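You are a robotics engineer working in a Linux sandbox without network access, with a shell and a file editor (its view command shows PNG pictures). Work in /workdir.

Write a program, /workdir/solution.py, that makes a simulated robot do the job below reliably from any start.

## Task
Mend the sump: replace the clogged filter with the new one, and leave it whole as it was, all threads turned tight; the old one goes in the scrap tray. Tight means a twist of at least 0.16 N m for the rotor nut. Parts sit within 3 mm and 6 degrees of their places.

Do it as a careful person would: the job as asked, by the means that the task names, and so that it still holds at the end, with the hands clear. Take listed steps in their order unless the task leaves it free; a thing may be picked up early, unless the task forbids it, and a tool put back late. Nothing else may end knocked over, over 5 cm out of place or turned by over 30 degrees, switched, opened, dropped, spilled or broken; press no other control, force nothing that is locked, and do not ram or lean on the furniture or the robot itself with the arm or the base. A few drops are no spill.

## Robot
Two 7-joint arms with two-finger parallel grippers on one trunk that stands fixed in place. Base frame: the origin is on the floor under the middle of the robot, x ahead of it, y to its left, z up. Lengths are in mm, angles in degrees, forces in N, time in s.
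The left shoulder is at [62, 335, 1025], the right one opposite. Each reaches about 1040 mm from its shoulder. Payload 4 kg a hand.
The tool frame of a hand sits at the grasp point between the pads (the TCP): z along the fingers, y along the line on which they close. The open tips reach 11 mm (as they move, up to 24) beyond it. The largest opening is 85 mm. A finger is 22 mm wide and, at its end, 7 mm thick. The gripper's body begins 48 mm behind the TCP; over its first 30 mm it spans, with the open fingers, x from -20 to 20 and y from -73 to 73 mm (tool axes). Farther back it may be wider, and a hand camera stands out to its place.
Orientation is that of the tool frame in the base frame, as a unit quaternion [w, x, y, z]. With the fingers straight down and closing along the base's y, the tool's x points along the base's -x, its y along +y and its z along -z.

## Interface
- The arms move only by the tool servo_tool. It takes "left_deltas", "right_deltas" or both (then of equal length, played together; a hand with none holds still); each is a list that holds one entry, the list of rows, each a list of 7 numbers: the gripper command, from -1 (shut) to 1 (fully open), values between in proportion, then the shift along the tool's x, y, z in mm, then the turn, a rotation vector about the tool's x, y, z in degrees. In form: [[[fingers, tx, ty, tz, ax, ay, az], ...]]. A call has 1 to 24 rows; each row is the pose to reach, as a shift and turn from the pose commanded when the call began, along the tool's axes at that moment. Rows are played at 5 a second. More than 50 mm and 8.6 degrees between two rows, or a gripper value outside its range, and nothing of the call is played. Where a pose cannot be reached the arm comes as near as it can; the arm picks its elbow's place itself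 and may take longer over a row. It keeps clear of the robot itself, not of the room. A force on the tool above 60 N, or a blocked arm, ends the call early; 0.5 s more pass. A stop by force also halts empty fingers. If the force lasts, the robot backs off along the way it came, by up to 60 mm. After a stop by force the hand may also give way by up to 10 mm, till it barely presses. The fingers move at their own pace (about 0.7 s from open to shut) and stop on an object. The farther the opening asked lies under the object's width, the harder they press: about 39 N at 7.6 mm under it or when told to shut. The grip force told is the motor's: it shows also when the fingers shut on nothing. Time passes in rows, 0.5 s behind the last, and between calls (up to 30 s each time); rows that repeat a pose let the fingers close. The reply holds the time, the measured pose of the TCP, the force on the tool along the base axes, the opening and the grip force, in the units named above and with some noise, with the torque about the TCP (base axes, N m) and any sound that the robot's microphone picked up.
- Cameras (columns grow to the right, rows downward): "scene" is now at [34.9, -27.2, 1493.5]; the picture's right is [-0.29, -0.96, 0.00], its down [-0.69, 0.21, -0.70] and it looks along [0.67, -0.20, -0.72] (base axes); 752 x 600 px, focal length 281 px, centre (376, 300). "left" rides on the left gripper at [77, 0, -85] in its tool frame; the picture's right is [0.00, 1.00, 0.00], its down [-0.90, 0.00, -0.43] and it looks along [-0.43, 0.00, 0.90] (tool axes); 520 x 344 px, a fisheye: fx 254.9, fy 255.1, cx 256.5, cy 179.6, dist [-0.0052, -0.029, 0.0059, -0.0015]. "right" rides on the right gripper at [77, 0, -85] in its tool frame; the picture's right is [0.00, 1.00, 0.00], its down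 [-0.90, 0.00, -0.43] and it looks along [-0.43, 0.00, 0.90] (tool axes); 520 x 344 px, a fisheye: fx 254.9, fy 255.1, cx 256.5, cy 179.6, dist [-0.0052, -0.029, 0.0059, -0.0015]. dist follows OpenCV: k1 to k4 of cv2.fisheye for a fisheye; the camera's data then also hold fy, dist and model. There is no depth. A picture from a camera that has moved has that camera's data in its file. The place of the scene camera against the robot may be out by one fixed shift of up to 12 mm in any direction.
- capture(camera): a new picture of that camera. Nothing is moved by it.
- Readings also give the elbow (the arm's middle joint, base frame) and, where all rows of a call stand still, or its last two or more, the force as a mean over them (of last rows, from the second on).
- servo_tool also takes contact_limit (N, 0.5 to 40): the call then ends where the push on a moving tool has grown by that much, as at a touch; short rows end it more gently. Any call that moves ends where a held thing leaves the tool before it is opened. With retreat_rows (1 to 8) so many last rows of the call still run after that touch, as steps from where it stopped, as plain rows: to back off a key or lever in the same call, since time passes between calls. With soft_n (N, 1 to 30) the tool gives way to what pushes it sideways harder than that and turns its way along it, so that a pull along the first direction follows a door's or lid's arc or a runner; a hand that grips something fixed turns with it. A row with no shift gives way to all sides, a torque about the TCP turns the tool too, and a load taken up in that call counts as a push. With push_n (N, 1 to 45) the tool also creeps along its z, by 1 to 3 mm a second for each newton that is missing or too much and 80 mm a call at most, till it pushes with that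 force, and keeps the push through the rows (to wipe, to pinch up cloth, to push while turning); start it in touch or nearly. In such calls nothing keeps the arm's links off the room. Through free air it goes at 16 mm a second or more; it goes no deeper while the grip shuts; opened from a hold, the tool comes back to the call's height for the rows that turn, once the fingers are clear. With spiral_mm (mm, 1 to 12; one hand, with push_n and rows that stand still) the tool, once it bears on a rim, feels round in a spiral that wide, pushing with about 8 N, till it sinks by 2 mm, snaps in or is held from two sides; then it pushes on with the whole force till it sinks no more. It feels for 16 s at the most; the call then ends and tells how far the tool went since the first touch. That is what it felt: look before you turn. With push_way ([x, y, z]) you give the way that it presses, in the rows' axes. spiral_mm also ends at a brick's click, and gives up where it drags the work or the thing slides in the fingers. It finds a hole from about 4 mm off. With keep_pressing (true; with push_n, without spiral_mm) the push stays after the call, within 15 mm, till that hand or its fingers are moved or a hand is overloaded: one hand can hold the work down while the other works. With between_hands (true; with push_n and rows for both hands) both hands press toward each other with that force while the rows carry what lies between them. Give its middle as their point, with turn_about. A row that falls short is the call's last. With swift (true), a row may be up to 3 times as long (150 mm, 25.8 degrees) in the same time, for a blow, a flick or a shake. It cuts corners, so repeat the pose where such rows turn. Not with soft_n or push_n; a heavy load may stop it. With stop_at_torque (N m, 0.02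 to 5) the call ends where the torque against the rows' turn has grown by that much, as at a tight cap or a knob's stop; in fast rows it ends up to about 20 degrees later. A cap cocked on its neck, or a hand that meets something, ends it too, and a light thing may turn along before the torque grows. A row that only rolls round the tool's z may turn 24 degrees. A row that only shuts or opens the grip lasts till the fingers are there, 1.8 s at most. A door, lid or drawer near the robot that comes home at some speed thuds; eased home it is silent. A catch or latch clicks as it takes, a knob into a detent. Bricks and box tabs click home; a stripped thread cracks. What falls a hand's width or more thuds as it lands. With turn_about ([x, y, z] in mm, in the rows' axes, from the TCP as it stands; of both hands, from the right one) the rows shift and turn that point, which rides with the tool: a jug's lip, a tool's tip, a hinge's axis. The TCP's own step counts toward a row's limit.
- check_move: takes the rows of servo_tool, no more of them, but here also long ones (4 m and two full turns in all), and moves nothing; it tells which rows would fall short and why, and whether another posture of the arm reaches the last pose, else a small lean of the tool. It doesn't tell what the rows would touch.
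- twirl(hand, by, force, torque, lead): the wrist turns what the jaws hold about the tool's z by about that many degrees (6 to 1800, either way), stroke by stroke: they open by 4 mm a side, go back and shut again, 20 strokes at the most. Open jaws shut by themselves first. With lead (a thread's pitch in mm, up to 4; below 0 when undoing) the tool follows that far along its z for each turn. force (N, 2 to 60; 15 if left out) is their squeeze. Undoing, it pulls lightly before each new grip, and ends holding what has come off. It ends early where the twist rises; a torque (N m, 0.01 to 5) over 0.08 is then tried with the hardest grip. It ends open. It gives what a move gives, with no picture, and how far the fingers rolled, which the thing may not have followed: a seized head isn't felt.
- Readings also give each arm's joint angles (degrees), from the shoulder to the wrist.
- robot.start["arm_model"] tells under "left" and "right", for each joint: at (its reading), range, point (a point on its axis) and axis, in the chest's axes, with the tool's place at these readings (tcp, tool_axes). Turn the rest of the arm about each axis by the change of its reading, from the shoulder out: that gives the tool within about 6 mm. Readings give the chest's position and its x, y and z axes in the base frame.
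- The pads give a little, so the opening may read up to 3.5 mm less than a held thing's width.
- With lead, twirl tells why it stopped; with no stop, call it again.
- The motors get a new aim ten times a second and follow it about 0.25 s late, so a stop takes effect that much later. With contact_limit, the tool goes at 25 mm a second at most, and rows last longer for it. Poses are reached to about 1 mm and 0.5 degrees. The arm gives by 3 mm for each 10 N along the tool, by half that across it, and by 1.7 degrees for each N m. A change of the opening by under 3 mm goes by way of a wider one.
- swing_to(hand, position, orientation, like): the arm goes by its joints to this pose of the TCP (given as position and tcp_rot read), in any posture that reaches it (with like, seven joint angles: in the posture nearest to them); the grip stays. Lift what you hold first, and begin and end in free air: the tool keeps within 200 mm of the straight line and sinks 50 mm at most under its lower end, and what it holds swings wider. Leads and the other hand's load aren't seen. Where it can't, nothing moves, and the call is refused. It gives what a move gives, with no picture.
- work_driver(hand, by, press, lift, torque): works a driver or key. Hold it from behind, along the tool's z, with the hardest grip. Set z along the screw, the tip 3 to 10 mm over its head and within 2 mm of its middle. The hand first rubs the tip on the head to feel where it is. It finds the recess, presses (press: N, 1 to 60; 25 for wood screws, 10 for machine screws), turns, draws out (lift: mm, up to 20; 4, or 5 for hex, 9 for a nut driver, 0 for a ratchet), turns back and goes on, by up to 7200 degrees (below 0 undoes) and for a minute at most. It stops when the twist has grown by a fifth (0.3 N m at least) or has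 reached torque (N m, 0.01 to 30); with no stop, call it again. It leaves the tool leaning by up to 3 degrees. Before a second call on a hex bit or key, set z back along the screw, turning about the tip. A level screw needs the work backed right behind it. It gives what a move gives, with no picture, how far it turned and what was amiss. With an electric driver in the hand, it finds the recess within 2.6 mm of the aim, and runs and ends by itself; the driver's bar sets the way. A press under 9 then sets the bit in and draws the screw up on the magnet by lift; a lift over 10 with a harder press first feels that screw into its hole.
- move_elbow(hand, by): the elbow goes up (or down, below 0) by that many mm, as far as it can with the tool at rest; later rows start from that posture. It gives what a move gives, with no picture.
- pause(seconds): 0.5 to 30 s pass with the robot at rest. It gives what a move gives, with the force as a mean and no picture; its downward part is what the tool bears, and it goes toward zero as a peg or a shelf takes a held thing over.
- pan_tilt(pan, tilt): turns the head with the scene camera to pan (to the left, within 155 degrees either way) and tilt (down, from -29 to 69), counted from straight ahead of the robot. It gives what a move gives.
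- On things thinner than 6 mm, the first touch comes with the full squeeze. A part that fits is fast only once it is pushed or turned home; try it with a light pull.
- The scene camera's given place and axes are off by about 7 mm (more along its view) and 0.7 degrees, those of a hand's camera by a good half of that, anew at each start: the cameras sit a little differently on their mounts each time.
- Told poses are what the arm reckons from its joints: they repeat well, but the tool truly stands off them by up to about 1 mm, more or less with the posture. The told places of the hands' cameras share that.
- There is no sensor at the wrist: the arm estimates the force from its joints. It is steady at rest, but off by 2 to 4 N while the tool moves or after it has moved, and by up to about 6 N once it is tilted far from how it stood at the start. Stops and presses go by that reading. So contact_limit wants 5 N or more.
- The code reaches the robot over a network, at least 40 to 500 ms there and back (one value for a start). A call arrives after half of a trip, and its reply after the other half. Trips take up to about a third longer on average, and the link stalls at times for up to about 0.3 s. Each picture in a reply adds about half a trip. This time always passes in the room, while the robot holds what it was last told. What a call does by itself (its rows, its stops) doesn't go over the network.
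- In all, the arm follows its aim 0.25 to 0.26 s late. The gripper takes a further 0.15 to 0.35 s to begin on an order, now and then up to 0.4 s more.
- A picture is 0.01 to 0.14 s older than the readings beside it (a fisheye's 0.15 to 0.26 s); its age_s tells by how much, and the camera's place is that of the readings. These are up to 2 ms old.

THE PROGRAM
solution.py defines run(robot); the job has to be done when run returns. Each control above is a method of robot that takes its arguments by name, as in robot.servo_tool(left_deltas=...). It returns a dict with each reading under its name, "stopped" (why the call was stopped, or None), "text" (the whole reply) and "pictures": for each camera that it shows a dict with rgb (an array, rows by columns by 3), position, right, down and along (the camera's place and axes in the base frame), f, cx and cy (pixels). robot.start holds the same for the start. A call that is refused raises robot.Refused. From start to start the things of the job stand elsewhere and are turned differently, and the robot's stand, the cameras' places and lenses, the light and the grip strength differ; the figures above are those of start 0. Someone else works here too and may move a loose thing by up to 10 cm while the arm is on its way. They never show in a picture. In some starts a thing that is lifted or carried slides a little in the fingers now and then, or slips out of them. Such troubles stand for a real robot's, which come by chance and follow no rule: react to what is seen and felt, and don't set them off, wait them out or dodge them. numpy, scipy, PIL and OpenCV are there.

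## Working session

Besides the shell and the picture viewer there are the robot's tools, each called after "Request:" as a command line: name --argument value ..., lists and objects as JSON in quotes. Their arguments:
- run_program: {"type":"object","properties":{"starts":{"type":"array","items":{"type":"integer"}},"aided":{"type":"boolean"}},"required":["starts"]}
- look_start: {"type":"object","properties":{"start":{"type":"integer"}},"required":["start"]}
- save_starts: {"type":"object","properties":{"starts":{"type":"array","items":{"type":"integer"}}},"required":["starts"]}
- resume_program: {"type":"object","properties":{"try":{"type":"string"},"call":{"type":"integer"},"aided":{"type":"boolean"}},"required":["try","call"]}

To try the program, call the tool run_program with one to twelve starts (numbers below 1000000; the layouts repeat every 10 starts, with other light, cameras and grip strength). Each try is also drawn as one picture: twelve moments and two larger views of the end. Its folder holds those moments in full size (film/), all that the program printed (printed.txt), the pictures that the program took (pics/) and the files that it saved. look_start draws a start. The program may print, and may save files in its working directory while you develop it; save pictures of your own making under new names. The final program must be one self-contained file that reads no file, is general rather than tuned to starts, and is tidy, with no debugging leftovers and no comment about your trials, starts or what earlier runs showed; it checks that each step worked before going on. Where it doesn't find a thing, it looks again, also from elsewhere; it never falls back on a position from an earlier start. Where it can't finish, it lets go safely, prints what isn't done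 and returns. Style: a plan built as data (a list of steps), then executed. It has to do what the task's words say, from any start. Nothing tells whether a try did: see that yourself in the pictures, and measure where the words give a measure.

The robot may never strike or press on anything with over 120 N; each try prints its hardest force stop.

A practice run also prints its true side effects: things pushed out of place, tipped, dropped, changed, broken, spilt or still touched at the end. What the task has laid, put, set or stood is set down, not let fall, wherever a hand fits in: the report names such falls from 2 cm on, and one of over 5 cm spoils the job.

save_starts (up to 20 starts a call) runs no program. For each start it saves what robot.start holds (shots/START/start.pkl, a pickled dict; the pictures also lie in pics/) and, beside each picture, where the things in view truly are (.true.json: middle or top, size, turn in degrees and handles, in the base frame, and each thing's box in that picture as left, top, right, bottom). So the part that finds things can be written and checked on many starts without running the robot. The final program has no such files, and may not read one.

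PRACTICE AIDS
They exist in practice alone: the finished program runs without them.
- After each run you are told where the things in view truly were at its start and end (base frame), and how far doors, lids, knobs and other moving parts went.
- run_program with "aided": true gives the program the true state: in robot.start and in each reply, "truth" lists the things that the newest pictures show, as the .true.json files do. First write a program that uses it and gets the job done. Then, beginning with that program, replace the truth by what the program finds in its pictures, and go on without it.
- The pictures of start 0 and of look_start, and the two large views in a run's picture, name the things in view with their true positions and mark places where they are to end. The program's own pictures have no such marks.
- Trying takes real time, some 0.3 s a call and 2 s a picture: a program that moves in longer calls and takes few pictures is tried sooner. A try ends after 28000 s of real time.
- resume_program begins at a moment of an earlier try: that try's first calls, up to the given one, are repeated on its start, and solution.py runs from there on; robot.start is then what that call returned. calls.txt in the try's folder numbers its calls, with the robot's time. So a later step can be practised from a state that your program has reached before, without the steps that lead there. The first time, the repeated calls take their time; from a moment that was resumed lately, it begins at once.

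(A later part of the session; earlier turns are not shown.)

```bash
cd /workdir && cat src/4_arm.py src/5_bench.py
```

```text
# ---------------------------------------------------------------- the arm

WRIST_BEHIND = 309.5
MAX_WRIST_REACH = 722.0
MAX_WIND = 135.0


class Trouble(Exception):
    """A move did not go as planned; looking again and another try may mend it."""


class Missing(Trouble):
    """A thing was looked for everywhere, in vain."""


class Blocked(Trouble):
    """There is no room for the fingers round a part."""


class Failure(Exception):
    """A step cannot be done."""


def hand_rotation(yaw, lean=(0.0, 0.0, 0.0)):
    return rot(*lean) @ rot(z=yaw) @ FINGERS_DOWN


def lean_and_yaw(R):
    return swing(-UP, R[:, 2]), twist(R @ FINGERS_DOWN)


class Arm:
    """One arm.  Every move is counted from the measured pose, so errors do not add up."""

    def __init__(self, robot, side):
        self.robot, self.side = robot, side
        self.sign = 1.0 if side == "left" else -1.0
        chest = Pose(robot.start["chest position"], np.array(robot.start["chest axes"]).T)
        self.shoulder = chest(robot.start["arm_model"][side]["point"][1])
        self.read(robot.start)
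        self.opening = self.width

    def read(self, reply):
        w, x, y, z = reply[self.side + "_tcp_rot"]
        self.pose = Pose(reply[self.side + "_position"], Rotation.from_quat([x, y, z, w]).as_matrix())
        self.width = reply[self.side + "_width"]
        self.joints = reply[self.side + "_joint angles"]
        return reply["stopped"]

    def to_wrist(self, pose):
        return pose.p - WRIST_BEHIND * pose.axis - self.shoulder

    def heading(self, point):
        return bearing(point - self.shoulder)

    def wind(self, pose):
        """About how far the last joint is wound from the middle of its range."""
        return wrap(twist(pose.R @ FINGERS_DOWN) - bearing(self.to_wrist(pose)) - 180)

    def strain(self, pose, lift=0.0):
        """How awkward the pose is; infinite where it cannot be reached, or not lifted from."""
        reach = np.maximum(length(self.to_wrist(pose)), length(self.to_wrist(pose.raised(lift))))
        wind, lean = abs(self.wind(pose)), 180 - pose.tilt
        cost = lean + 0.1 * wind + 0.4 * np.maximum(0, reach - 700)
        return np.where((300 < reach) & (reach < MAX_WRIST_REACH) & (wind < MAX_WIND) & (lean < 82),
                        cost, np.inf)

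    def within_reach(self, pose):
        """The pose, drawn level toward the shoulder as far as reach needs."""
        wrist = self.to_wrist(pose)
        level = wrist * [1, 1, 0]
        excess = length(level) - np.sqrt(np.maximum(MAX_WRIST_REACH ** 2 - wrist[..., 2] ** 2, 0))
        return pose.shifted(-np.maximum(excess, 0)[..., None] * unit(level))

    def facing(self, point, back=0.0, wind=0.0, lean=0.0):
        """The pose with the tool's axis through the point, leaning outward as far as reach needs."""
        heading = self.heading(point)
        for outward in np.arange(lean, 50, 3.0):
            pose = Pose(point, hand_rotation(heading + 180 + wind, rot(z=heading) @ [0, -outward, 0]))
            if length(self.to_wrist(pose.backed(back))) < MAX_WRIST_REACH - 12:
                break
        return self.within_reach(pose.backed(back))

    def play(self, poses, **options):
        """Run through the poses; returns why the arm stopped early, or None."""
        fingers = float(np.clip(self.opening / 42.5 - 1, -1, 1))
        for i in range(0, len(poses), 24):
            base = self.pose.inv()
            rows = [[fingers, *map(float, step.p), *map(float, rotvec(step.R))]
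                    for step in (base @ pose for pose in poses[i:i + 24])]
            try:
                stopped = self.read(self.robot.servo_tool(**{self.side + "_deltas": [rows]}, **options))
            except self.robot.Refused as refusal:
                stopped = str(refusal)
            if stopped:
                return stopped
        return None

    def path(self, start, goal, step, least=1):
        """Poses from start to goal, turning the way round that the last joint allows."""
        (lean0, yaw0), (lean1, yaw1) = lean_and_yaw(start.R), lean_and_yaw(goal.R)
        wound = -self.sign * self.joints[6]
        turn = wrap(yaw1 - yaw0)
        if abs(turn) > 30:
            turn = (self.wind(goal) - wound - wrap(self.wind(start) - wound)
                    + wrap(bearing(self.to_wrist(goal)) - bearing(self.to_wrist(start))))
        n = math.ceil(max(length(goal.p - start.p) / step, (abs(turn) + length(lean1 - lean0)) / 7.0, least))
        return [Pose(start.p + (goal.p - start.p) * t,
                     hand_rotation(yaw0 + turn * t, lean0 + (lean1 - lean0) * t))
                for t in np.arange(1, n + 1) / n]

    def move(self, goal, step=30.0, **options):
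        return self.play(self.path(self.pose, goal, step) + [goal], **options)

    def settle(self, goal, tolerance=0.6):
        """Take out the little that is left between the measured pose and the goal."""
        for _ in range(2):
            if max(self.pose.apart(goal)) < tolerance or self.move(goal, 2.0):
                break

    def swing(self, goal):
        """Go to the pose by the joints, into the plain elbow-up posture."""
        x, y, z, w = map(float, Rotation.from_matrix(goal.R).as_quat())
        like = [-self.sign * bearing(self.to_wrist(goal)), 10, 0, 85, 0, 85, -self.sign * self.wind(goal)]
        try:
            self.read(self.robot.swing_to(hand=self.side, position=[float(v) for v in goal.p],
                                          orientation=[w, x, y, z], like=[float(v) for v in like]))
        except self.robot.Refused:
            self.move(goal)

    def set_opening(self, opening):
        self.opening = opening
        return self.play([self.pose])

    def twirl(self, by, **options):
        stopped = self.read(self.robot.twirl(hand=self.side, by=by, force=30, **options))
        return stopped or ""


# ---------------------------------------------------------------- the bench

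CELL = 5.0
TALLEST_THING = 62.0
WALL = 1000.0
EASY_FITS, TIGHT_FITS = [(16, 6), (9, 2)], [(6, -2)]        # play of the open fingers, margin round them
DEAD_END = 400.0    # cost of a pose that leads nowhere
STAND_OFF = 45.0    # from a grip back to where the hand has a last look
ROBOT_SPACE = [(0.0, -735.0, 0.0), (0.0, 735.0, 0.0)]      # is free of walls, as far as the bench
ON_BENCH, IN_TRAY, IN_SUMP = "on the bench", "in the scrap tray", "in the sump"


def grown(cells, by):
    return cv2.dilate(cells, cv2.getStructuringElement(cv2.MORPH_ELLIPSE, (2 * round(by / CELL) + 1,) * 2))


def depth_within(cells):
    return CELL * cv2.distanceTransform(cells, cv2.DIST_L2, 5)


def hover(part):
    """The gap that is kept under a carried part."""
    return 12 + 0.06 * part.shape.radius


class Bench:
    """What stands where, where there is room, and how a part can be gripped."""

    def __init__(self, sump, arm):
        self.sump, self.arm, self.level = sump, arm, sump.p[2]
        self.seats = {part: sump @ part.seat for part in (NUT, ROTOR, BASKET, STRAINER, OLD_FILTER)}
        self.where = dict(self.seats)
        self.seats[NEW_FILTER] = self.seats[OLD_FILTER]
        self.kept = {}      # room that is kept for parts still to come
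        self.shunned = []   # points near which nothing should be put down
        self.origin = sump.p[:2] - 900
        x, y = np.mgrid[0:1800:CELL, 0:1800:CELL] + self.origin[:, None, None]
        self.cells = np.dstack([x, y, np.full(x.shape, self.level)])
        self.green = np.zeros(x.shape, np.uint8)        # cells that have ever been seen bare
        self.bare = np.zeros(x.shape, np.uint8)         # and those that were when last seen

    def things(self, but=None):
        return [(HOUSING, self.sump)] + [(p.shape, pose) for p, pose in self.where.items() if p is not but]

    def fixtures(self):
        return [thing for thing in self.things() if thing[0] in (HOUSING, LEAFLET.shape)]

    def add_view(self, view, held=None):
        """Note where the view shows the bare bench top, and where something unknown covers it."""
        pixels, green = view.project(self.cells), view.likeness("green")
        steep = length(self.cells - view.camera.p) < 2.6 * (view.camera.p[2] - self.level)
        unknown = view.usable & (green < 0.1) & (view.rgb[..., 1] > 40)
        for shape, pose in self.things(held):
            view.blank(unknown, pose(shape.hull), 5)
        self.bare[steep & (view.at(unknown, pixels) > 0)] = 0
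        self.bare[steep & (view.at(green * view.usable, pixels) > 0.5)] = 1
        self.green |= self.bare

    def index(self, points):
        cell = np.clip(np.round((points[..., :2] - self.origin) / CELL), 0, len(self.cells) - 1)
        return tuple(np.moveaxis(cell.astype(int), -1, 0))

    def spanned(self, points):
        outline = cv2.convexHull(np.int32(np.c_[self.index(points)[::-1]]))
        return cv2.fillConvexPoly(np.zeros_like(self.green), outline, 1)

    def footprint(self, shape, pose, border=0.0):
        return grown(self.spanned(pose(shape.hull)), border) > 0

    def top(self):
        """The cells of the bench top, whether covered or not."""
        _, labels, stats, _ = cv2.connectedComponentsWithStats(self.green)
        return self.spanned(self.cells[labels == 1 + stats[1:, cv2.CC_STAT_AREA].argmax()])

    def free(self):
        return cv2.morphologyEx(self.bare, cv2.MORPH_CLOSE, np.ones((4, 4)))

    def relief(self, but=None):
        """How high the known things stand on each cell."""
        heights = np.zeros(self.green.shape, np.float32)
        for shape, pose in self.things(but):
            points = pose(shape.points(4))
            np.maximum.at(heights, self.index(points), np.float32(points[:, 2] - self.level))
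        return heights

    def hazards(self, but, low):
        """The relief with a margin, with whatever may stand where the top is not seen, and walls."""
        unseen = self.free() == 0 if low else np.ones(self.green.shape, bool)
        for shape, pose in self.things(but) if low else []:
            unseen[self.footprint(shape, pose, 15)] = False
        room = self.spanned(np.r_[self.cells[self.top() > 0], ROBOT_SPACE])
        heights = np.maximum(self.relief(but), np.float32(TALLEST_THING * unseen))
        return np.where(depth_within(room) < 30, WALL, grown(heights, 10))

    def rise_needed(self, points, many, heights):
        """How far each of many poses must rise for its points to be above the heights."""
        points = many(points)
        return (heights[self.index(points)] + self.level - points[..., 2]).max(-1)

    def open_ground(self, places, eye=None):
        """Those of the places at which a loose thing can stand on the bench, and be seen by the eye."""
        keep = grown(self.top(), 20)[self.index(places)] > 0
        for shape, pose in self.fixtures():
            points = pose.inv()(np.c_[places, np.full(len(places), self.level + 20)])
            keep &= shape.gap(points) > 5
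            if eye is not None:
                keep &= ~shape.hides(pose.inv()(eye), points)
        return places[keep]

    def possible(self, part, pose):
        """Whether the part can be there without going through what is fixed."""
        return all(gap_between(part.shape, pose, *fixture) > -4 for fixture in self.fixtures())

    def tumbled(self, part, centre, count):
        """Random poses in which a dropped part may have come to rest about the centre."""
        shape, random = part.shape, np.random.default_rng(0)
        if shape.is_round:
            tilts = random.choice(np.r_[np.repeat(part.rests, 30), 0:180:2], count)
        else:
            tilts = random.normal(0, 14, count)
        turns = np.c_[random.uniform(0, 360, count), tilts, random.uniform(0, 360, count)]
        R = Rotation.from_euler("ZXZ", turns, degrees=True).as_matrix()
        p = centre + np.c_[random.normal(0, 55, (count, 2)), np.zeros(count)] - R @ shape.middle
        heights = self.relief(part)
        heights[self.footprint(Shape([Cylinder(10, 0, 1, POST_X)]), self.sump, CELL)] = 0
        for some in np.array_split(np.arange(count), 20):
            p[some, 2] += self.rise_needed(shape.hull[::3], Pose(p[some], R[some]), heights)
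        if part in self.seats:
            some = np.flatnonzero(abs(tilts) < 30)[:count // 10]
            pivot = np.array([POST_X * (part is STRAINER), 0, 0])
            p[some] = (self.seats[part](pivot) - R[some] @ pivot
                       + np.outer(random.uniform(0, part.entry, len(some)), UP))
        return Pose(p, R)

    def height(self, shape, pose):
        return pose(shape.hull)[:, 2].min() - self.level

    def clearance(self, shape, pose, but=None):
        """The least gap between the shape and the bench with what stands on it."""
        return min(self.height(shape, pose), *(gap_between(shape, pose, *t) for t in self.things(but)))

    def place_of(self, part, pose):
        """Where the part is at rest in this pose; None if it is nowhere proper."""
        if part in self.seats:
            x, y, z = self.seats[part].inv()(pose.p)
            turned = abs(wrap(pose.yaw - self.sump.yaw)) if part is STRAINER else 0
            if math.hypot(x, y) < 4 and -4 < z < (12 if part is NUT else 3) and max(pose.tilt, turned) < 4:
                return IN_SUMP
            x, y, z = self.where.get(TRAY, self.sump).inv()(pose(part.shape.middle))
            if abs(x) < 55 and abs(y) < 45 and z < 45:
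                return IN_TRAY
        flat = min(abs(pose.tilt - tilt) for tilt in part.rests) < 4
        return ON_BENCH if flat and self.height(part.shape, pose) < 3 else None

    def hand_fits(self, part, hand, opening, margin):
        """Whether the open hand can come to this pose, both along its own axis and from above."""
        shape = hand_shape(opening)
        ways = ([hand.backed(back) for back in (7, 25, STAND_OFF)]
                + [hand.backed(back).raised(up) for back in (0, STAND_OFF) for up in (30, 70, 110)])
        return (self.clearance(shape, hand, part) > min(margin, 0.5)
                and all(self.clearance(shape, pose, part) > margin for pose in ways))

    def covered(self, part):
        """Whether the seated rotor hangs over the part."""
        pose, rotor = self.where[part], self.where.get(ROTOR)
        return (part is not ROTOR and rotor and pose.p[2] < rotor.p[2] - 15
                and gap_between(part.shape, pose.raised(rotor.p[2] - pose.p[2]), ROTOR.shape, rotor) < 12)

    def room_for(self, part):
        """For each cell, how far it is to anything but bare bench top."""
        free = self.free()
        for shape, pose in self.things(part) + [(p.shape, s) for p, s in self.kept.items() if p is not part]:
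            free[self.footprint(shape, pose)] = 0
        return depth_within(free)

    def onward(self, part, many):
        """How awkward it would be to take the part from each of the poses and hold it upright."""
        seat, heights, costs = self.seats[part], grown(self.relief(part), 10), np.full(len(many.p), DEAD_END)
        for grip in part.firm_grips(50):
            opening, there = round(grip.width + 16), 180 - (seat @ grip.pose).tilt
            if abs((many[0] @ grip.pose).R[2, 1]) > 0.1 or grip.pose(hand_outline(opening))[:, 2].min() < 1:
                continue
            if not part.shape.is_round:
                fits = self.hand_fits(part, seat @ grip.pose, opening, 2)
                there = self.arm.strain(seat @ grip.pose, self.lift_from(part, seat)) if fits else np.inf
            hands = many @ grip.pose
            cost = self.arm.strain(hands, 40) + there
            some = np.flatnonzero(cost < costs)
            some = some[self.rise_needed(hand_outline(opening), hands[some], heights) < 0]
            costs[some] = cost[some]
        return costs

    def spots(self, part, tilt=0):
        """Poses in which the part can be put on the bench, and how poor each one is."""
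        shape, room, inside = part.shape, self.room_for(part), depth_within(self.top())
        places = self.cells[::3, ::3][room[::3, ::3] > 20][:, :2]
        reach = length(places - self.arm.shoulder[:2])
        many = resting_poses(part, tilt, self.level, places[(reach > 380) & (reach < 780)], 15.0)
        corners = map(np.linspace, shape.hull.min(0), shape.hull.max(0), (7, 5, 2))
        corners = many(list(itertools.product(*corners)))
        under = self.index(corners)
        margin, outward = room[under].min(1), many.p - self.arm.shoulder
        reach = length(outward[:, :2])
        cost = (-np.minimum(margin, 35) - 0.4 * np.minimum(inside[under].min(1), 160 if shape.is_round else 90)
                + 0.12 * np.maximum(0, reach - 590) + 0.2 * np.maximum(0, reach - 680)
                + 0.09 * length(many.p - self.seats[part].p))
        for point in self.shunned:
            cost += 50 * ramp(length(corners[..., :2] - point[:2]).min(1), 110, 50)
        if not shape.is_round:
            cost += 12 * abs(np.sin(np.radians(many.yaw - bearing(outward))))
        any_turn = shape.is_round and not tilt
        best = np.flatnonzero(margin >= 10)
        if len(best) and not any_turn:
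            cost[best] += 0.3 * self.onward(part, many[best])
        best = best[np.argsort(cost[best])][:120 if any_turn else 1500]
        choices = list(itertools.product(best, ALL_ROUND if any_turn else [0]))
        return [many[i].spun(spin) for i, spin in choices], np.array([cost[i] for i, _ in choices])

    def targets(self, part, to, tilt=0):
        """Poses that the part may be brought to, and how poor each one is."""
        if to == ON_BENCH:
            return self.spots(part, tilt)
        place = self.seats[part] if to == IN_SUMP else self.where[TRAY].raised(TRAY_FLOOR)
        poses = [place.spun(spin) for spin in (ALL_ROUND if part.shape.is_round else [0])]
        return poses, np.zeros(len(poses))

    def lift_from(self, part, pose):
        """How far the part must rise from this pose to be free."""
        seat = self.seats[part]
        if length((pose.p - seat.p)[:2]) < 20:
            return max(seat.p[2] + part.entry + 8 - pose.p[2], 10)
        return hover(part)

    def plan(self, part, pose, grips, targets, fits=EASY_FITS):
        """The least awkward (grip, opening, target) that takes the part from its pose to a target.

        With no pose, the part is in the hand already.
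        """
        poses, costs = targets
        if not poses:
            return None
        places, options = Pose.stack(poses), []
        up = UP @ poses[0].R
        for grip in grips:
            here = self.arm.strain(grip.taking(pose), max(self.lift_from(part, pose), 40)) if pose else 0.0
            if np.isfinite(here):
                many = places.spun(bearing(up) - bearing(-grip.pose.axis)) if up[2] < 0.5 else places
                there = costs + self.arm.strain(many @ grip.pose, max(self.lift_from(part, poses[0]), 40))
                if np.isfinite(there.min()):
                    ranks = np.unique(np.geomspace(1, np.isfinite(there).sum(), 50).round().astype(int)) - 1
                    options.append((here + there.min() + grip.cost, grip, many[np.argsort(there)[ranks]]))
        options.sort(key=lambda option: option[0])
        for play, margin in fits:
            for _, grip, best in options:
                opening = round(grip.width + play)
                if not pose or (gap_between(hand_shape(opening), grip.taking(pose), part.shape, pose) > 0.5
                                and self.hand_fits(part, grip.taking(pose), opening, margin)):
                    for target in best:
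                        if self.hand_fits(part, target @ grip.pose, opening, max(margin, 2)):
                            return grip, opening, target
        return None

    def choose_grip(self, part, to):
        """A goal for the part and a plan for it: the goal that is asked, else a better pose on the bench."""
        pose = self.where[part]
        if part.shape.is_round:
            side = np.cross(UP, pose.axis if 8 < pose.tilt < 172 else pose.p - self.arm.shoulder)
            pose = self.where[part] = pose.spun(bearing(side @ pose.R))
        on_stud = part is NUT and self.place_of(part, pose) == IN_SUMP
        firm = part.firm_grips(0 if on_stud or (part is NUT and to == IN_SUMP) else 40)
        if self.covered(part):
            return None
        ways = [(to, firm, 0)] + [(ON_BENCH, part.grips, tilt) for tilt in part.rests[:2] if not on_stud]
        for fits, (goal, grips, tilt) in itertools.product((EASY_FITS, TIGHT_FITS), ways):
            plan = self.plan(part, pose, grips, self.targets(part, goal, tilt), fits)
            if plan:
                return goal, plan
        return None

    def blocker(self, part):
        """The one movable thing without which the part could be gripped, if there is one."""
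        for other in (NUT, BASKET, NEW_FILTER, OLD_FILTER, ROTOR, STRAINER):
            pose = self.where[other]
            lock = NUT if other is ROTOR else other
            loose = self.place_of(lock, self.where[lock]) != IN_SUMP
            if other is not part and loose and length(pose.p - self.where[part].p) < 150 + other.shape.radius:
                del self.where[other]
                helps = self.choose_grip(part, ON_BENCH)
                self.where[other] = pose
                if helps and self.choose_grip(other, ON_BENCH):
                    return other
        return None

    def keep_room(self, parts):
        """Keep room on the bench for each of the parts, in this order of choice."""
        built_in = {part: self.where.pop(part) for part in [NUT] + parts}
        for part in parts:
            plan = self.plan(part, self.seats[part], part.firm_grips(40), self.spots(part))
            if plan:
                self.kept[part] = plan[2]
        self.where.update(built_in)
```

```bash
cd /workdir && cat src/6_mover.py src/7_scout.py
```

```text
# ---------------------------------------------------------------- getting about

TOUCH = 7.0             # the push that ends a careful move
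LEG = 120.0             # how far a part is carried between two looks
DETOURS = list(itertools.product((-220, -150, -90, -45, 45, 90, 150, 220), ((0, 0.4), (0.2, 0.8), (0.6, 1))))


class Mover:
    """Moves the working hand, and what it holds, clear of everything."""

    arm = bench = held = grip = None

    def held_pose(self, hand):
        return hand @ self.grip.pose.inv()

    def check_hold(self, stopped=None):
        if self.held and (self.arm.width < self.grip.width - 6 or "left the tool" in (stopped or "")):
            self.bench.where[self.held], self.held = self.held_pose(self.arm.pose), None
            raise Trouble("it slipped out of the fingers")

    def check_free(self, stopped):
        self.check_hold(stopped)
        if stopped:
            raise Trouble(f"the arm was stopped: {stopped}")

    def feel(self, goal, step):
        """Move till the goal or a touch that repeats; returns how far short the hand stays."""
        short = math.inf
        for _ in range(4):
            stopped = self.arm.move(goal, step, contact_limit=TOUCH)
            self.check_hold(stopped)
            before, short = short, length(goal.p - self.arm.pose.p)
            if not stopped or before - short < 1.5:
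                break
        return short

    def body(self):
        """Points all through the hand and what it holds, in the tool frame."""
        if not self.held:
            return np.r_[hand_shape(85).points(13), hand_shape(20).points(13)]
        return np.r_[hand_shape(round(self.grip.width)).points(13),
                     self.grip.pose.inv()(self.held.shape.points(13))]

    def route(self, goal, heights, aside=0.0, between=(0.2, 0.8)):
        """Poses on the way to the goal, each as low as the heights allow."""
        arm, start, body = self.arm, self.arm.pose, self.body()
        span = (goal.p - start.p) * [1, 1, 0]
        corners = np.outer([0, *between, 1], span) + np.outer([0, aside, aside, 0], np.cross(UP, unit(span)))
        along = np.r_[0, np.cumsum(length(np.diff(corners, axis=0)) + 1e-6)]
        way = Pose.stack([start] + arm.path(start, goal, math.inf, along[-1] / (10 if self.held else 25)))
        for k in (0, 1):
            way.p[:, k] = start.p[k] + np.interp(np.linspace(0, along[-1], len(way.p)), along, corners[:, k])
        for _ in range(2):
            z = way.p[:, 2] + self.bench.rise_needed(body, way, heights)
            z = maximum_filter1d(z, 3) + (hover(self.held) if self.held else 10)
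            z[0], z[-1] = max(z[0], start.p[2]), max(z[-1], goal.p[2])
            if not self.held:
                z = np.minimum(np.maximum.accumulate(z), np.maximum.accumulate(z[::-1])[::-1])
            if z.max() > self.bench.level + WALL:
                return None
            way = arm.within_reach(way.raised(z - way.p[:, 2]))
        return way

    def drop(self, way):
        return self.held_pose(way)(self.held.shape.hull)[..., 2].min(1) - self.bench.level

    def safest_route(self, goal, heights):
        """The way on which the held part stays lowest, and farthest from the bench's edges."""
        inside = depth_within(self.bench.top())

        def risk(way):
            exposure = (10 + self.drop(way)) * (1 + 3 * ramp(inside[self.bench.index(way.p)], 200, 40))
            return length(np.diff(way.p, axis=0)) @ exposure[1:]

        detours = DETOURS if self.held.shape.is_round and length((goal.p - self.arm.pose.p)[:2]) > 70 else []
        ways = [self.route(goal, heights, *detour) for detour in [()] + detours]
        return min(filter(None, ways), key=risk, default=None)

    def travel(self, goal, opening=None, leg=math.inf):
        """Go to the goal, or stop at a low point after the length of a leg."""
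        arm, step = self.arm, 10.5 if self.held else 28
        heights = self.bench.hazards(self.held, low=bool(self.held))
        way = self.safest_route(goal, heights) if self.held else self.route(goal, heights)
        if not way:
            raise Trouble("there is no free way")
        if self.held:
            gone = np.r_[0, np.cumsum(length(np.diff(way.p[:, :2], axis=0)))]
            halts = np.flatnonzero((gone > leg) & (gone < gone[-1] - 50) & (self.drop(way) < hover(self.held) + 5))
            if len(halts):
                way, goal = way[:halts[0] + 1], way[halts[0]]
        poses = [way[i] for i in range(len(way.p))]
        if arm.pose.apart(poses[0])[0] > 2:
            self.check_free(arm.move(poses[0], 5, contact_limit=25))
        if opening:
            arm.opening = opening
        comes_down = poses[-1].apart(goal)[0] > 20
        poses += [] if comes_down else [goal]
        rows = [row for a, b in zip(poses, poses[1:]) for row in arm.path(a, b, step)]
        self.check_free(arm.play(rows + rows[-1:]))
        if comes_down:
            self.check_free(arm.move(goal, 10, contact_limit=25))
        if max(arm.pose.apart(goal)) > 8:
            raise Trouble("the arm does not get there")


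# ---------------------------------------------------------------- finding things

MAYBE, SURE, CERTAIN = 0.5, 0.64, 0.8      # merits of a fit
AS_EXPECTED = 0.14                         # added for a thing that is just where it should be
SURVEY_VIEWS = [(190, 0, 0), (70, -90, 0), (70, -90, 28), (70, 0, 28), (70, 90, 28), (70, 90, 0), (60, 0, 0)]


class Scout(Mover):
    """Finds things with the camera of the working hand."""

    def __init__(self, robot):
        self.robot = robot
        self.arms = [Arm(robot, side) for side in ("left", "right")]
        self.casts = {name: colour_cast(np.asarray(picture["rgb"]))
                      for name, picture in robot.start["pictures"].items()}
        self.mounts = {arm: arm.pose.inv() @ camera_pose(robot.start["pictures"][arm.side])
                       for arm in self.arms}
        self.correction = Pose()

    def capture(self, camera):
        return View(self.robot.capture(camera=camera)["pictures"][camera], self.casts[camera])

    def snap(self, arm=None):
        """Take a picture, and bring what is known up to date with it."""
        arm = arm or self.arm
        view = self.capture(arm.side)
        view.camera = view.told @ self.correction
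        view.hand = arm.pose = view.told @ self.mounts[arm].inv()
        view.mask_fingers(arm.width)
        if self.held:
            self.refit_grip(view)
            view.mask(self.held_pose(view.hand)(self.held.shape.hull), 6)
        if self.bench:
            self.follow_moved(view)
            self.bench.add_view(view, self.held)
        return view

    def refit_grip(self, view):
        """See whether the held part has slid in the fingers."""
        expected = self.held_pose(view.hand)
        pads = view.hand([0, 0, tip_reach(self.grip.width) - PAD_DEPTH])
        pose = find_in_hand(self.held, expected, pads, view)
        shift, turn = expected.apart(pose)
        if shift > 1.8 or turn > 2.2:
            self.grip = self.grip._replace(pose=pose.inv() @ view.hand)

    def follow_moved(self, view):
        """Where the view shows bare bench top in the place of a thing, look for it round about."""
        bench, bare = self.bench, cv2.erode(view.likeness("green") * view.usable, np.ones((3, 3))) > 0.5
        for part, pose in list(bench.where.items()):
            if (part not in (self.held, LEAFLET) and bench.place_of(part, pose) == ON_BENCH
                    and view.at(bare, view.project(pose(part.shape.core))).any()):
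                score, found = self.find_on_bench(part, [view], pose.p, 130, part.rests[:1])
                if score > CERTAIN:
                    bench.where[part] = turned_like(part, found, pose)

    def look_at(self, point, wind=0.0):
        """A view of the point from above; None where the hand has no room for it."""
        heights = self.bench.hazards(self.held, low=False)
        for back in range(130, 300, 20):
            hand = self.arm.facing(point, back, wind)
            if self.bench.rise_needed(self.body(), hand, heights) < -20:
                self.travel(hand, None if self.held else 85)
                return self.snap()
        return None

    def sight_sump(self):
        """Rough poses of the sump, from high views in which an orange nut lies by a blue basket."""
        pan = self.robot.start["head pan, tilt"][0]
        for turn, outward in ((0, 18), (30, 0), (-30, 35), (0, -10)):
            for arm in self.arms:
                aside = arm.shoulder + rot(z=arm.sign * outward) @ [400, 0, 110]
                arm.swing(arm.facing(aside, lean=22))
            if turn or outward < 0:
                self.robot.pan_tilt(pan=pan + turn, tilt=45)
            scene = self.capture("scene")
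            for arm in reversed(self.arms):
                for sump in sumps_in([scene, self.snap(arm)]):
                    yield sump, scene

    def measure_sump(self, rough):
        """The sump's pose, fitted together with the camera's mounting; None if it is not a sump."""
        arm, views, pixels = self.arm, [], []
        for back, wind, lean in SURVEY_VIEWS:
            self.check_free(arm.move(arm.facing(rough((0, 0, STUD_Z + 3)), back, wind, lean)))
            view = self.snap()
            expected = view.project(rough(NUT_MIDDLE))
            blobs = [middle for middle, _ in view.blobs("orange", 120) if length(middle - expected) < 70]
            if not blobs:
                return None, views
            views.append(view)
            pixels.append(min(blobs, key=lambda middle: length(middle - expected)))
        nut, shift = triangulate(views, pixels, trust=0.05)
        for view in views:
            view.camera = view.told @ Pose(shift)
        turns = [rough.R @ rot(z=turn) for turn in np.arange(-24, 25, 1.5)]
        sump = max((Pose(nut - R @ NUT_MIDDLE, R) for R in turns), key=lambda s: support(WHOLE_SUMP, s, views))
        sump, correction = calibrate(views, sump, Pose(shift), (5, 4, 4, 3, 3, 2, 2, 2))
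        if support(WHOLE_SUMP, sump, views) < 0.4:
            return None, views
        self.correction = correction
        return sump, views

    def survey(self):
        """Find the sump and the things round it, and keep room for the parts that come off."""
        for rough, scene in self.sight_sump():
            self.arm = min(self.arms, key=lambda arm: length(arm.shoulder - rough.p))
            sump, views = self.measure_sump(rough)
            if sump:
                break
        else:
            raise Failure("the sump is not to be seen")
        bench = self.bench = Bench(sump, self.arm)
        for view in [scene] + views:
            bench.add_view(view)
        for part in (LEAFLET, NEW_FILTER, TRAY):
            fits = [self.find_on_bench(part, [view], sump.p, 700, part.rests[:1])
                    for view in views + [scene] * (part is TRAY)]
            if part is LEAFLET:
                poses = [refine(part.shape, pose, views, LEVEL) for _, pose in fits if pose]
                fits = [(merit(part.shape, pose, views), pose) for pose in poses]
            score, pose = best_of(fits)
            if score > MAYBE:
                bench.where[part] = pose
        self.locate(NEW_FILTER)
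        self.locate(TRAY)
        bench.keep_room([STRAINER, ROTOR, BASKET])

    def find_on_bench(self, part, views, centre, radius, tilts):
        bench, eye = self.bench, views[0].camera.p
        places = places_round(centre, radius, 6 if part.shape.radius < 150 else 12)
        places = bench.open_ground(places[length(places - eye[:2]) < 2.2 * (eye[2] - bench.level)], eye)
        return best_of(fit for fit in find_resting(part, views, bench.level, places, tilts)
                       if bench.possible(part, fit[1]))

    def find_seated(self, part, views):
        """Fit of a part that is in its seat, or stuck a little above it."""
        shape, seat = part.exposed, self.bench.seats[part]
        starts, spin = [seat], 0 if shape.is_round else 2
        if part is ROTOR:
            turns = Pose.stack([seat.spun(turn) for turn in range(-90, 90, 2)])
            starts.append(turns[score_poses(shape, turns, views, 2.5).argmax()])
        pose = max((refine(shape, start.raised(up), views, (2, 2, 3, 2, 2, spin))
                    for start in starts for up in (0, 4, 8)), key=lambda fit: merit(shape, fit, views))
        if self.bench.place_of(part, pose) == IN_SUMP:
            up = pose.p[2] - seat.p[2]
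            level = Pose(seat.p + UP * up * (up > 3), rot(z=pose.yaw))
            pose = refine(shape, level, views, (2, 2, 0.2, 0, 0, spin))
        return part_merit(part, pose, views, built_in=True) + AS_EXPECTED, pose

    def find_tumbled(self, part, views, centre):
        """Fit of a part that may lie anyhow about the centre."""
        many = self.bench.tumbled(part, centre, 20000 if part.shape.is_round else 80000)
        spread = (4, 4, 4) + (min(12.0, 400 / part.shape.radius),) * 3
        poses = [refine(part.shape, pose, views, FREE) for pose in search(part.shape, many, views, spread, seeds=60)]
        return best_of((part_merit(part, pose, views) - 0.04, pose) for pose in poses)

    def guesses(self, part, views, near):
        """Fits of the part to the views, beginning with the likeliest places."""
        bench, middle = self.bench, near(part.shape.middle)
        place = bench.place_of(part, near)
        if part in bench.seats and length((near.p - bench.seats[part].p)[:2]) < 60:
            yield self.find_seated(part, views)
        if place != IN_SUMP:
            pose = refine(part.shape, near, views, LEVEL if place == ON_BENCH else (3, 3, 1, 1.5, 1.5, 1.5))
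            yield part_merit(part, pose, views) + AS_EXPECTED * (max(near.apart(pose)) < 4), pose
        if part is not TRAY and TRAY in bench.where and length(near.p - bench.where[TRAY].p) < 200:
            floor = bench.where[TRAY].raised(TRAY_FLOOR).p
            yield best_of(find_resting(part, views, floor[2], places_round(floor, 60, 6), part.rests))
        yield self.find_on_bench(part, views, middle, 30, part.rests)
        yield self.find_on_bench(part, views, middle, 400, part.rests)

    def recognise(self, part, views, near):
        """The best fit of the part to the views, and its merit."""
        best = (0.0, None)
        for guess in self.guesses(part, views, near):
            best = best_of([best, guess])
            if best[0] > CERTAIN:
                break
        score, pose = best
        return score, pose and turned_like(part, pose, near)

    def examine(self, part, point, near, closely):
        """Look for the part about the point, from three sides unless one look is enough."""
        views, fits = [], []
        for view in filter(None, (self.look_at(point, wind) for wind in (0, 80, -80))):
            views.append(view)
            fits.append(self.recognise(part, [view], near))
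            score, pose = fits[-1]
            if score > CERTAIN and (not closely or length((pose.p - point)[:2]) > 100):
                return fits[-1]
        if not views:
            return 0.0, None
        joint = best_of([self.recognise(part, views, best_of(fits)[1] or near), self.find_tumbled(part, views, point)])
        hints = [(score if score > CERTAIN else min(score, SURE), pose) for score, pose in fits]
        return joint if joint[0] > SURE else best_of([joint, *hints])

    def search_points(self, part, centre):
        """Points to examine: where the part was, the sump, then whatever a sweep shows like it."""
        bench = self.bench
        yield centre
        if part in bench.seats and length((centre - bench.sump.p)[:2]) > 50:
            yield bench.sump((0, 0, RIM_Z))
        sweep = bench.open_ground(places_round(centre, 900, 180))
        sweep = sweep[length(sweep - self.arm.shoulder[:2]) < 850]
        for xy in sweep[np.argsort(length(sweep - centre[:2]))]:
            view = self.look_at(np.r_[xy, bench.level + 60])
            score, pose = self.find_on_bench(part, [view], xy, 400, part.rests) if view else (0.0, None)
            if score > MAYBE:
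                yield pose(part.shape.middle)

    def locate(self, part, closely=False):
        """Find the part, wherever it is now."""
        last = self.bench.where.get(part, self.bench.sump)
        for point in self.search_points(part, last(part.shape.middle)):
            score, pose = self.examine(part, point, last, closely)
            if score > MAYBE and length((pose(part.shape.middle) - point)[:2]) > 80:
                score, pose = self.examine(part, pose(part.shape.middle), pose, closely)
            if score > SURE:
                self.bench.where[part] = pose
                return pose
        raise Missing(f"the {part.name} is not to be seen")
```

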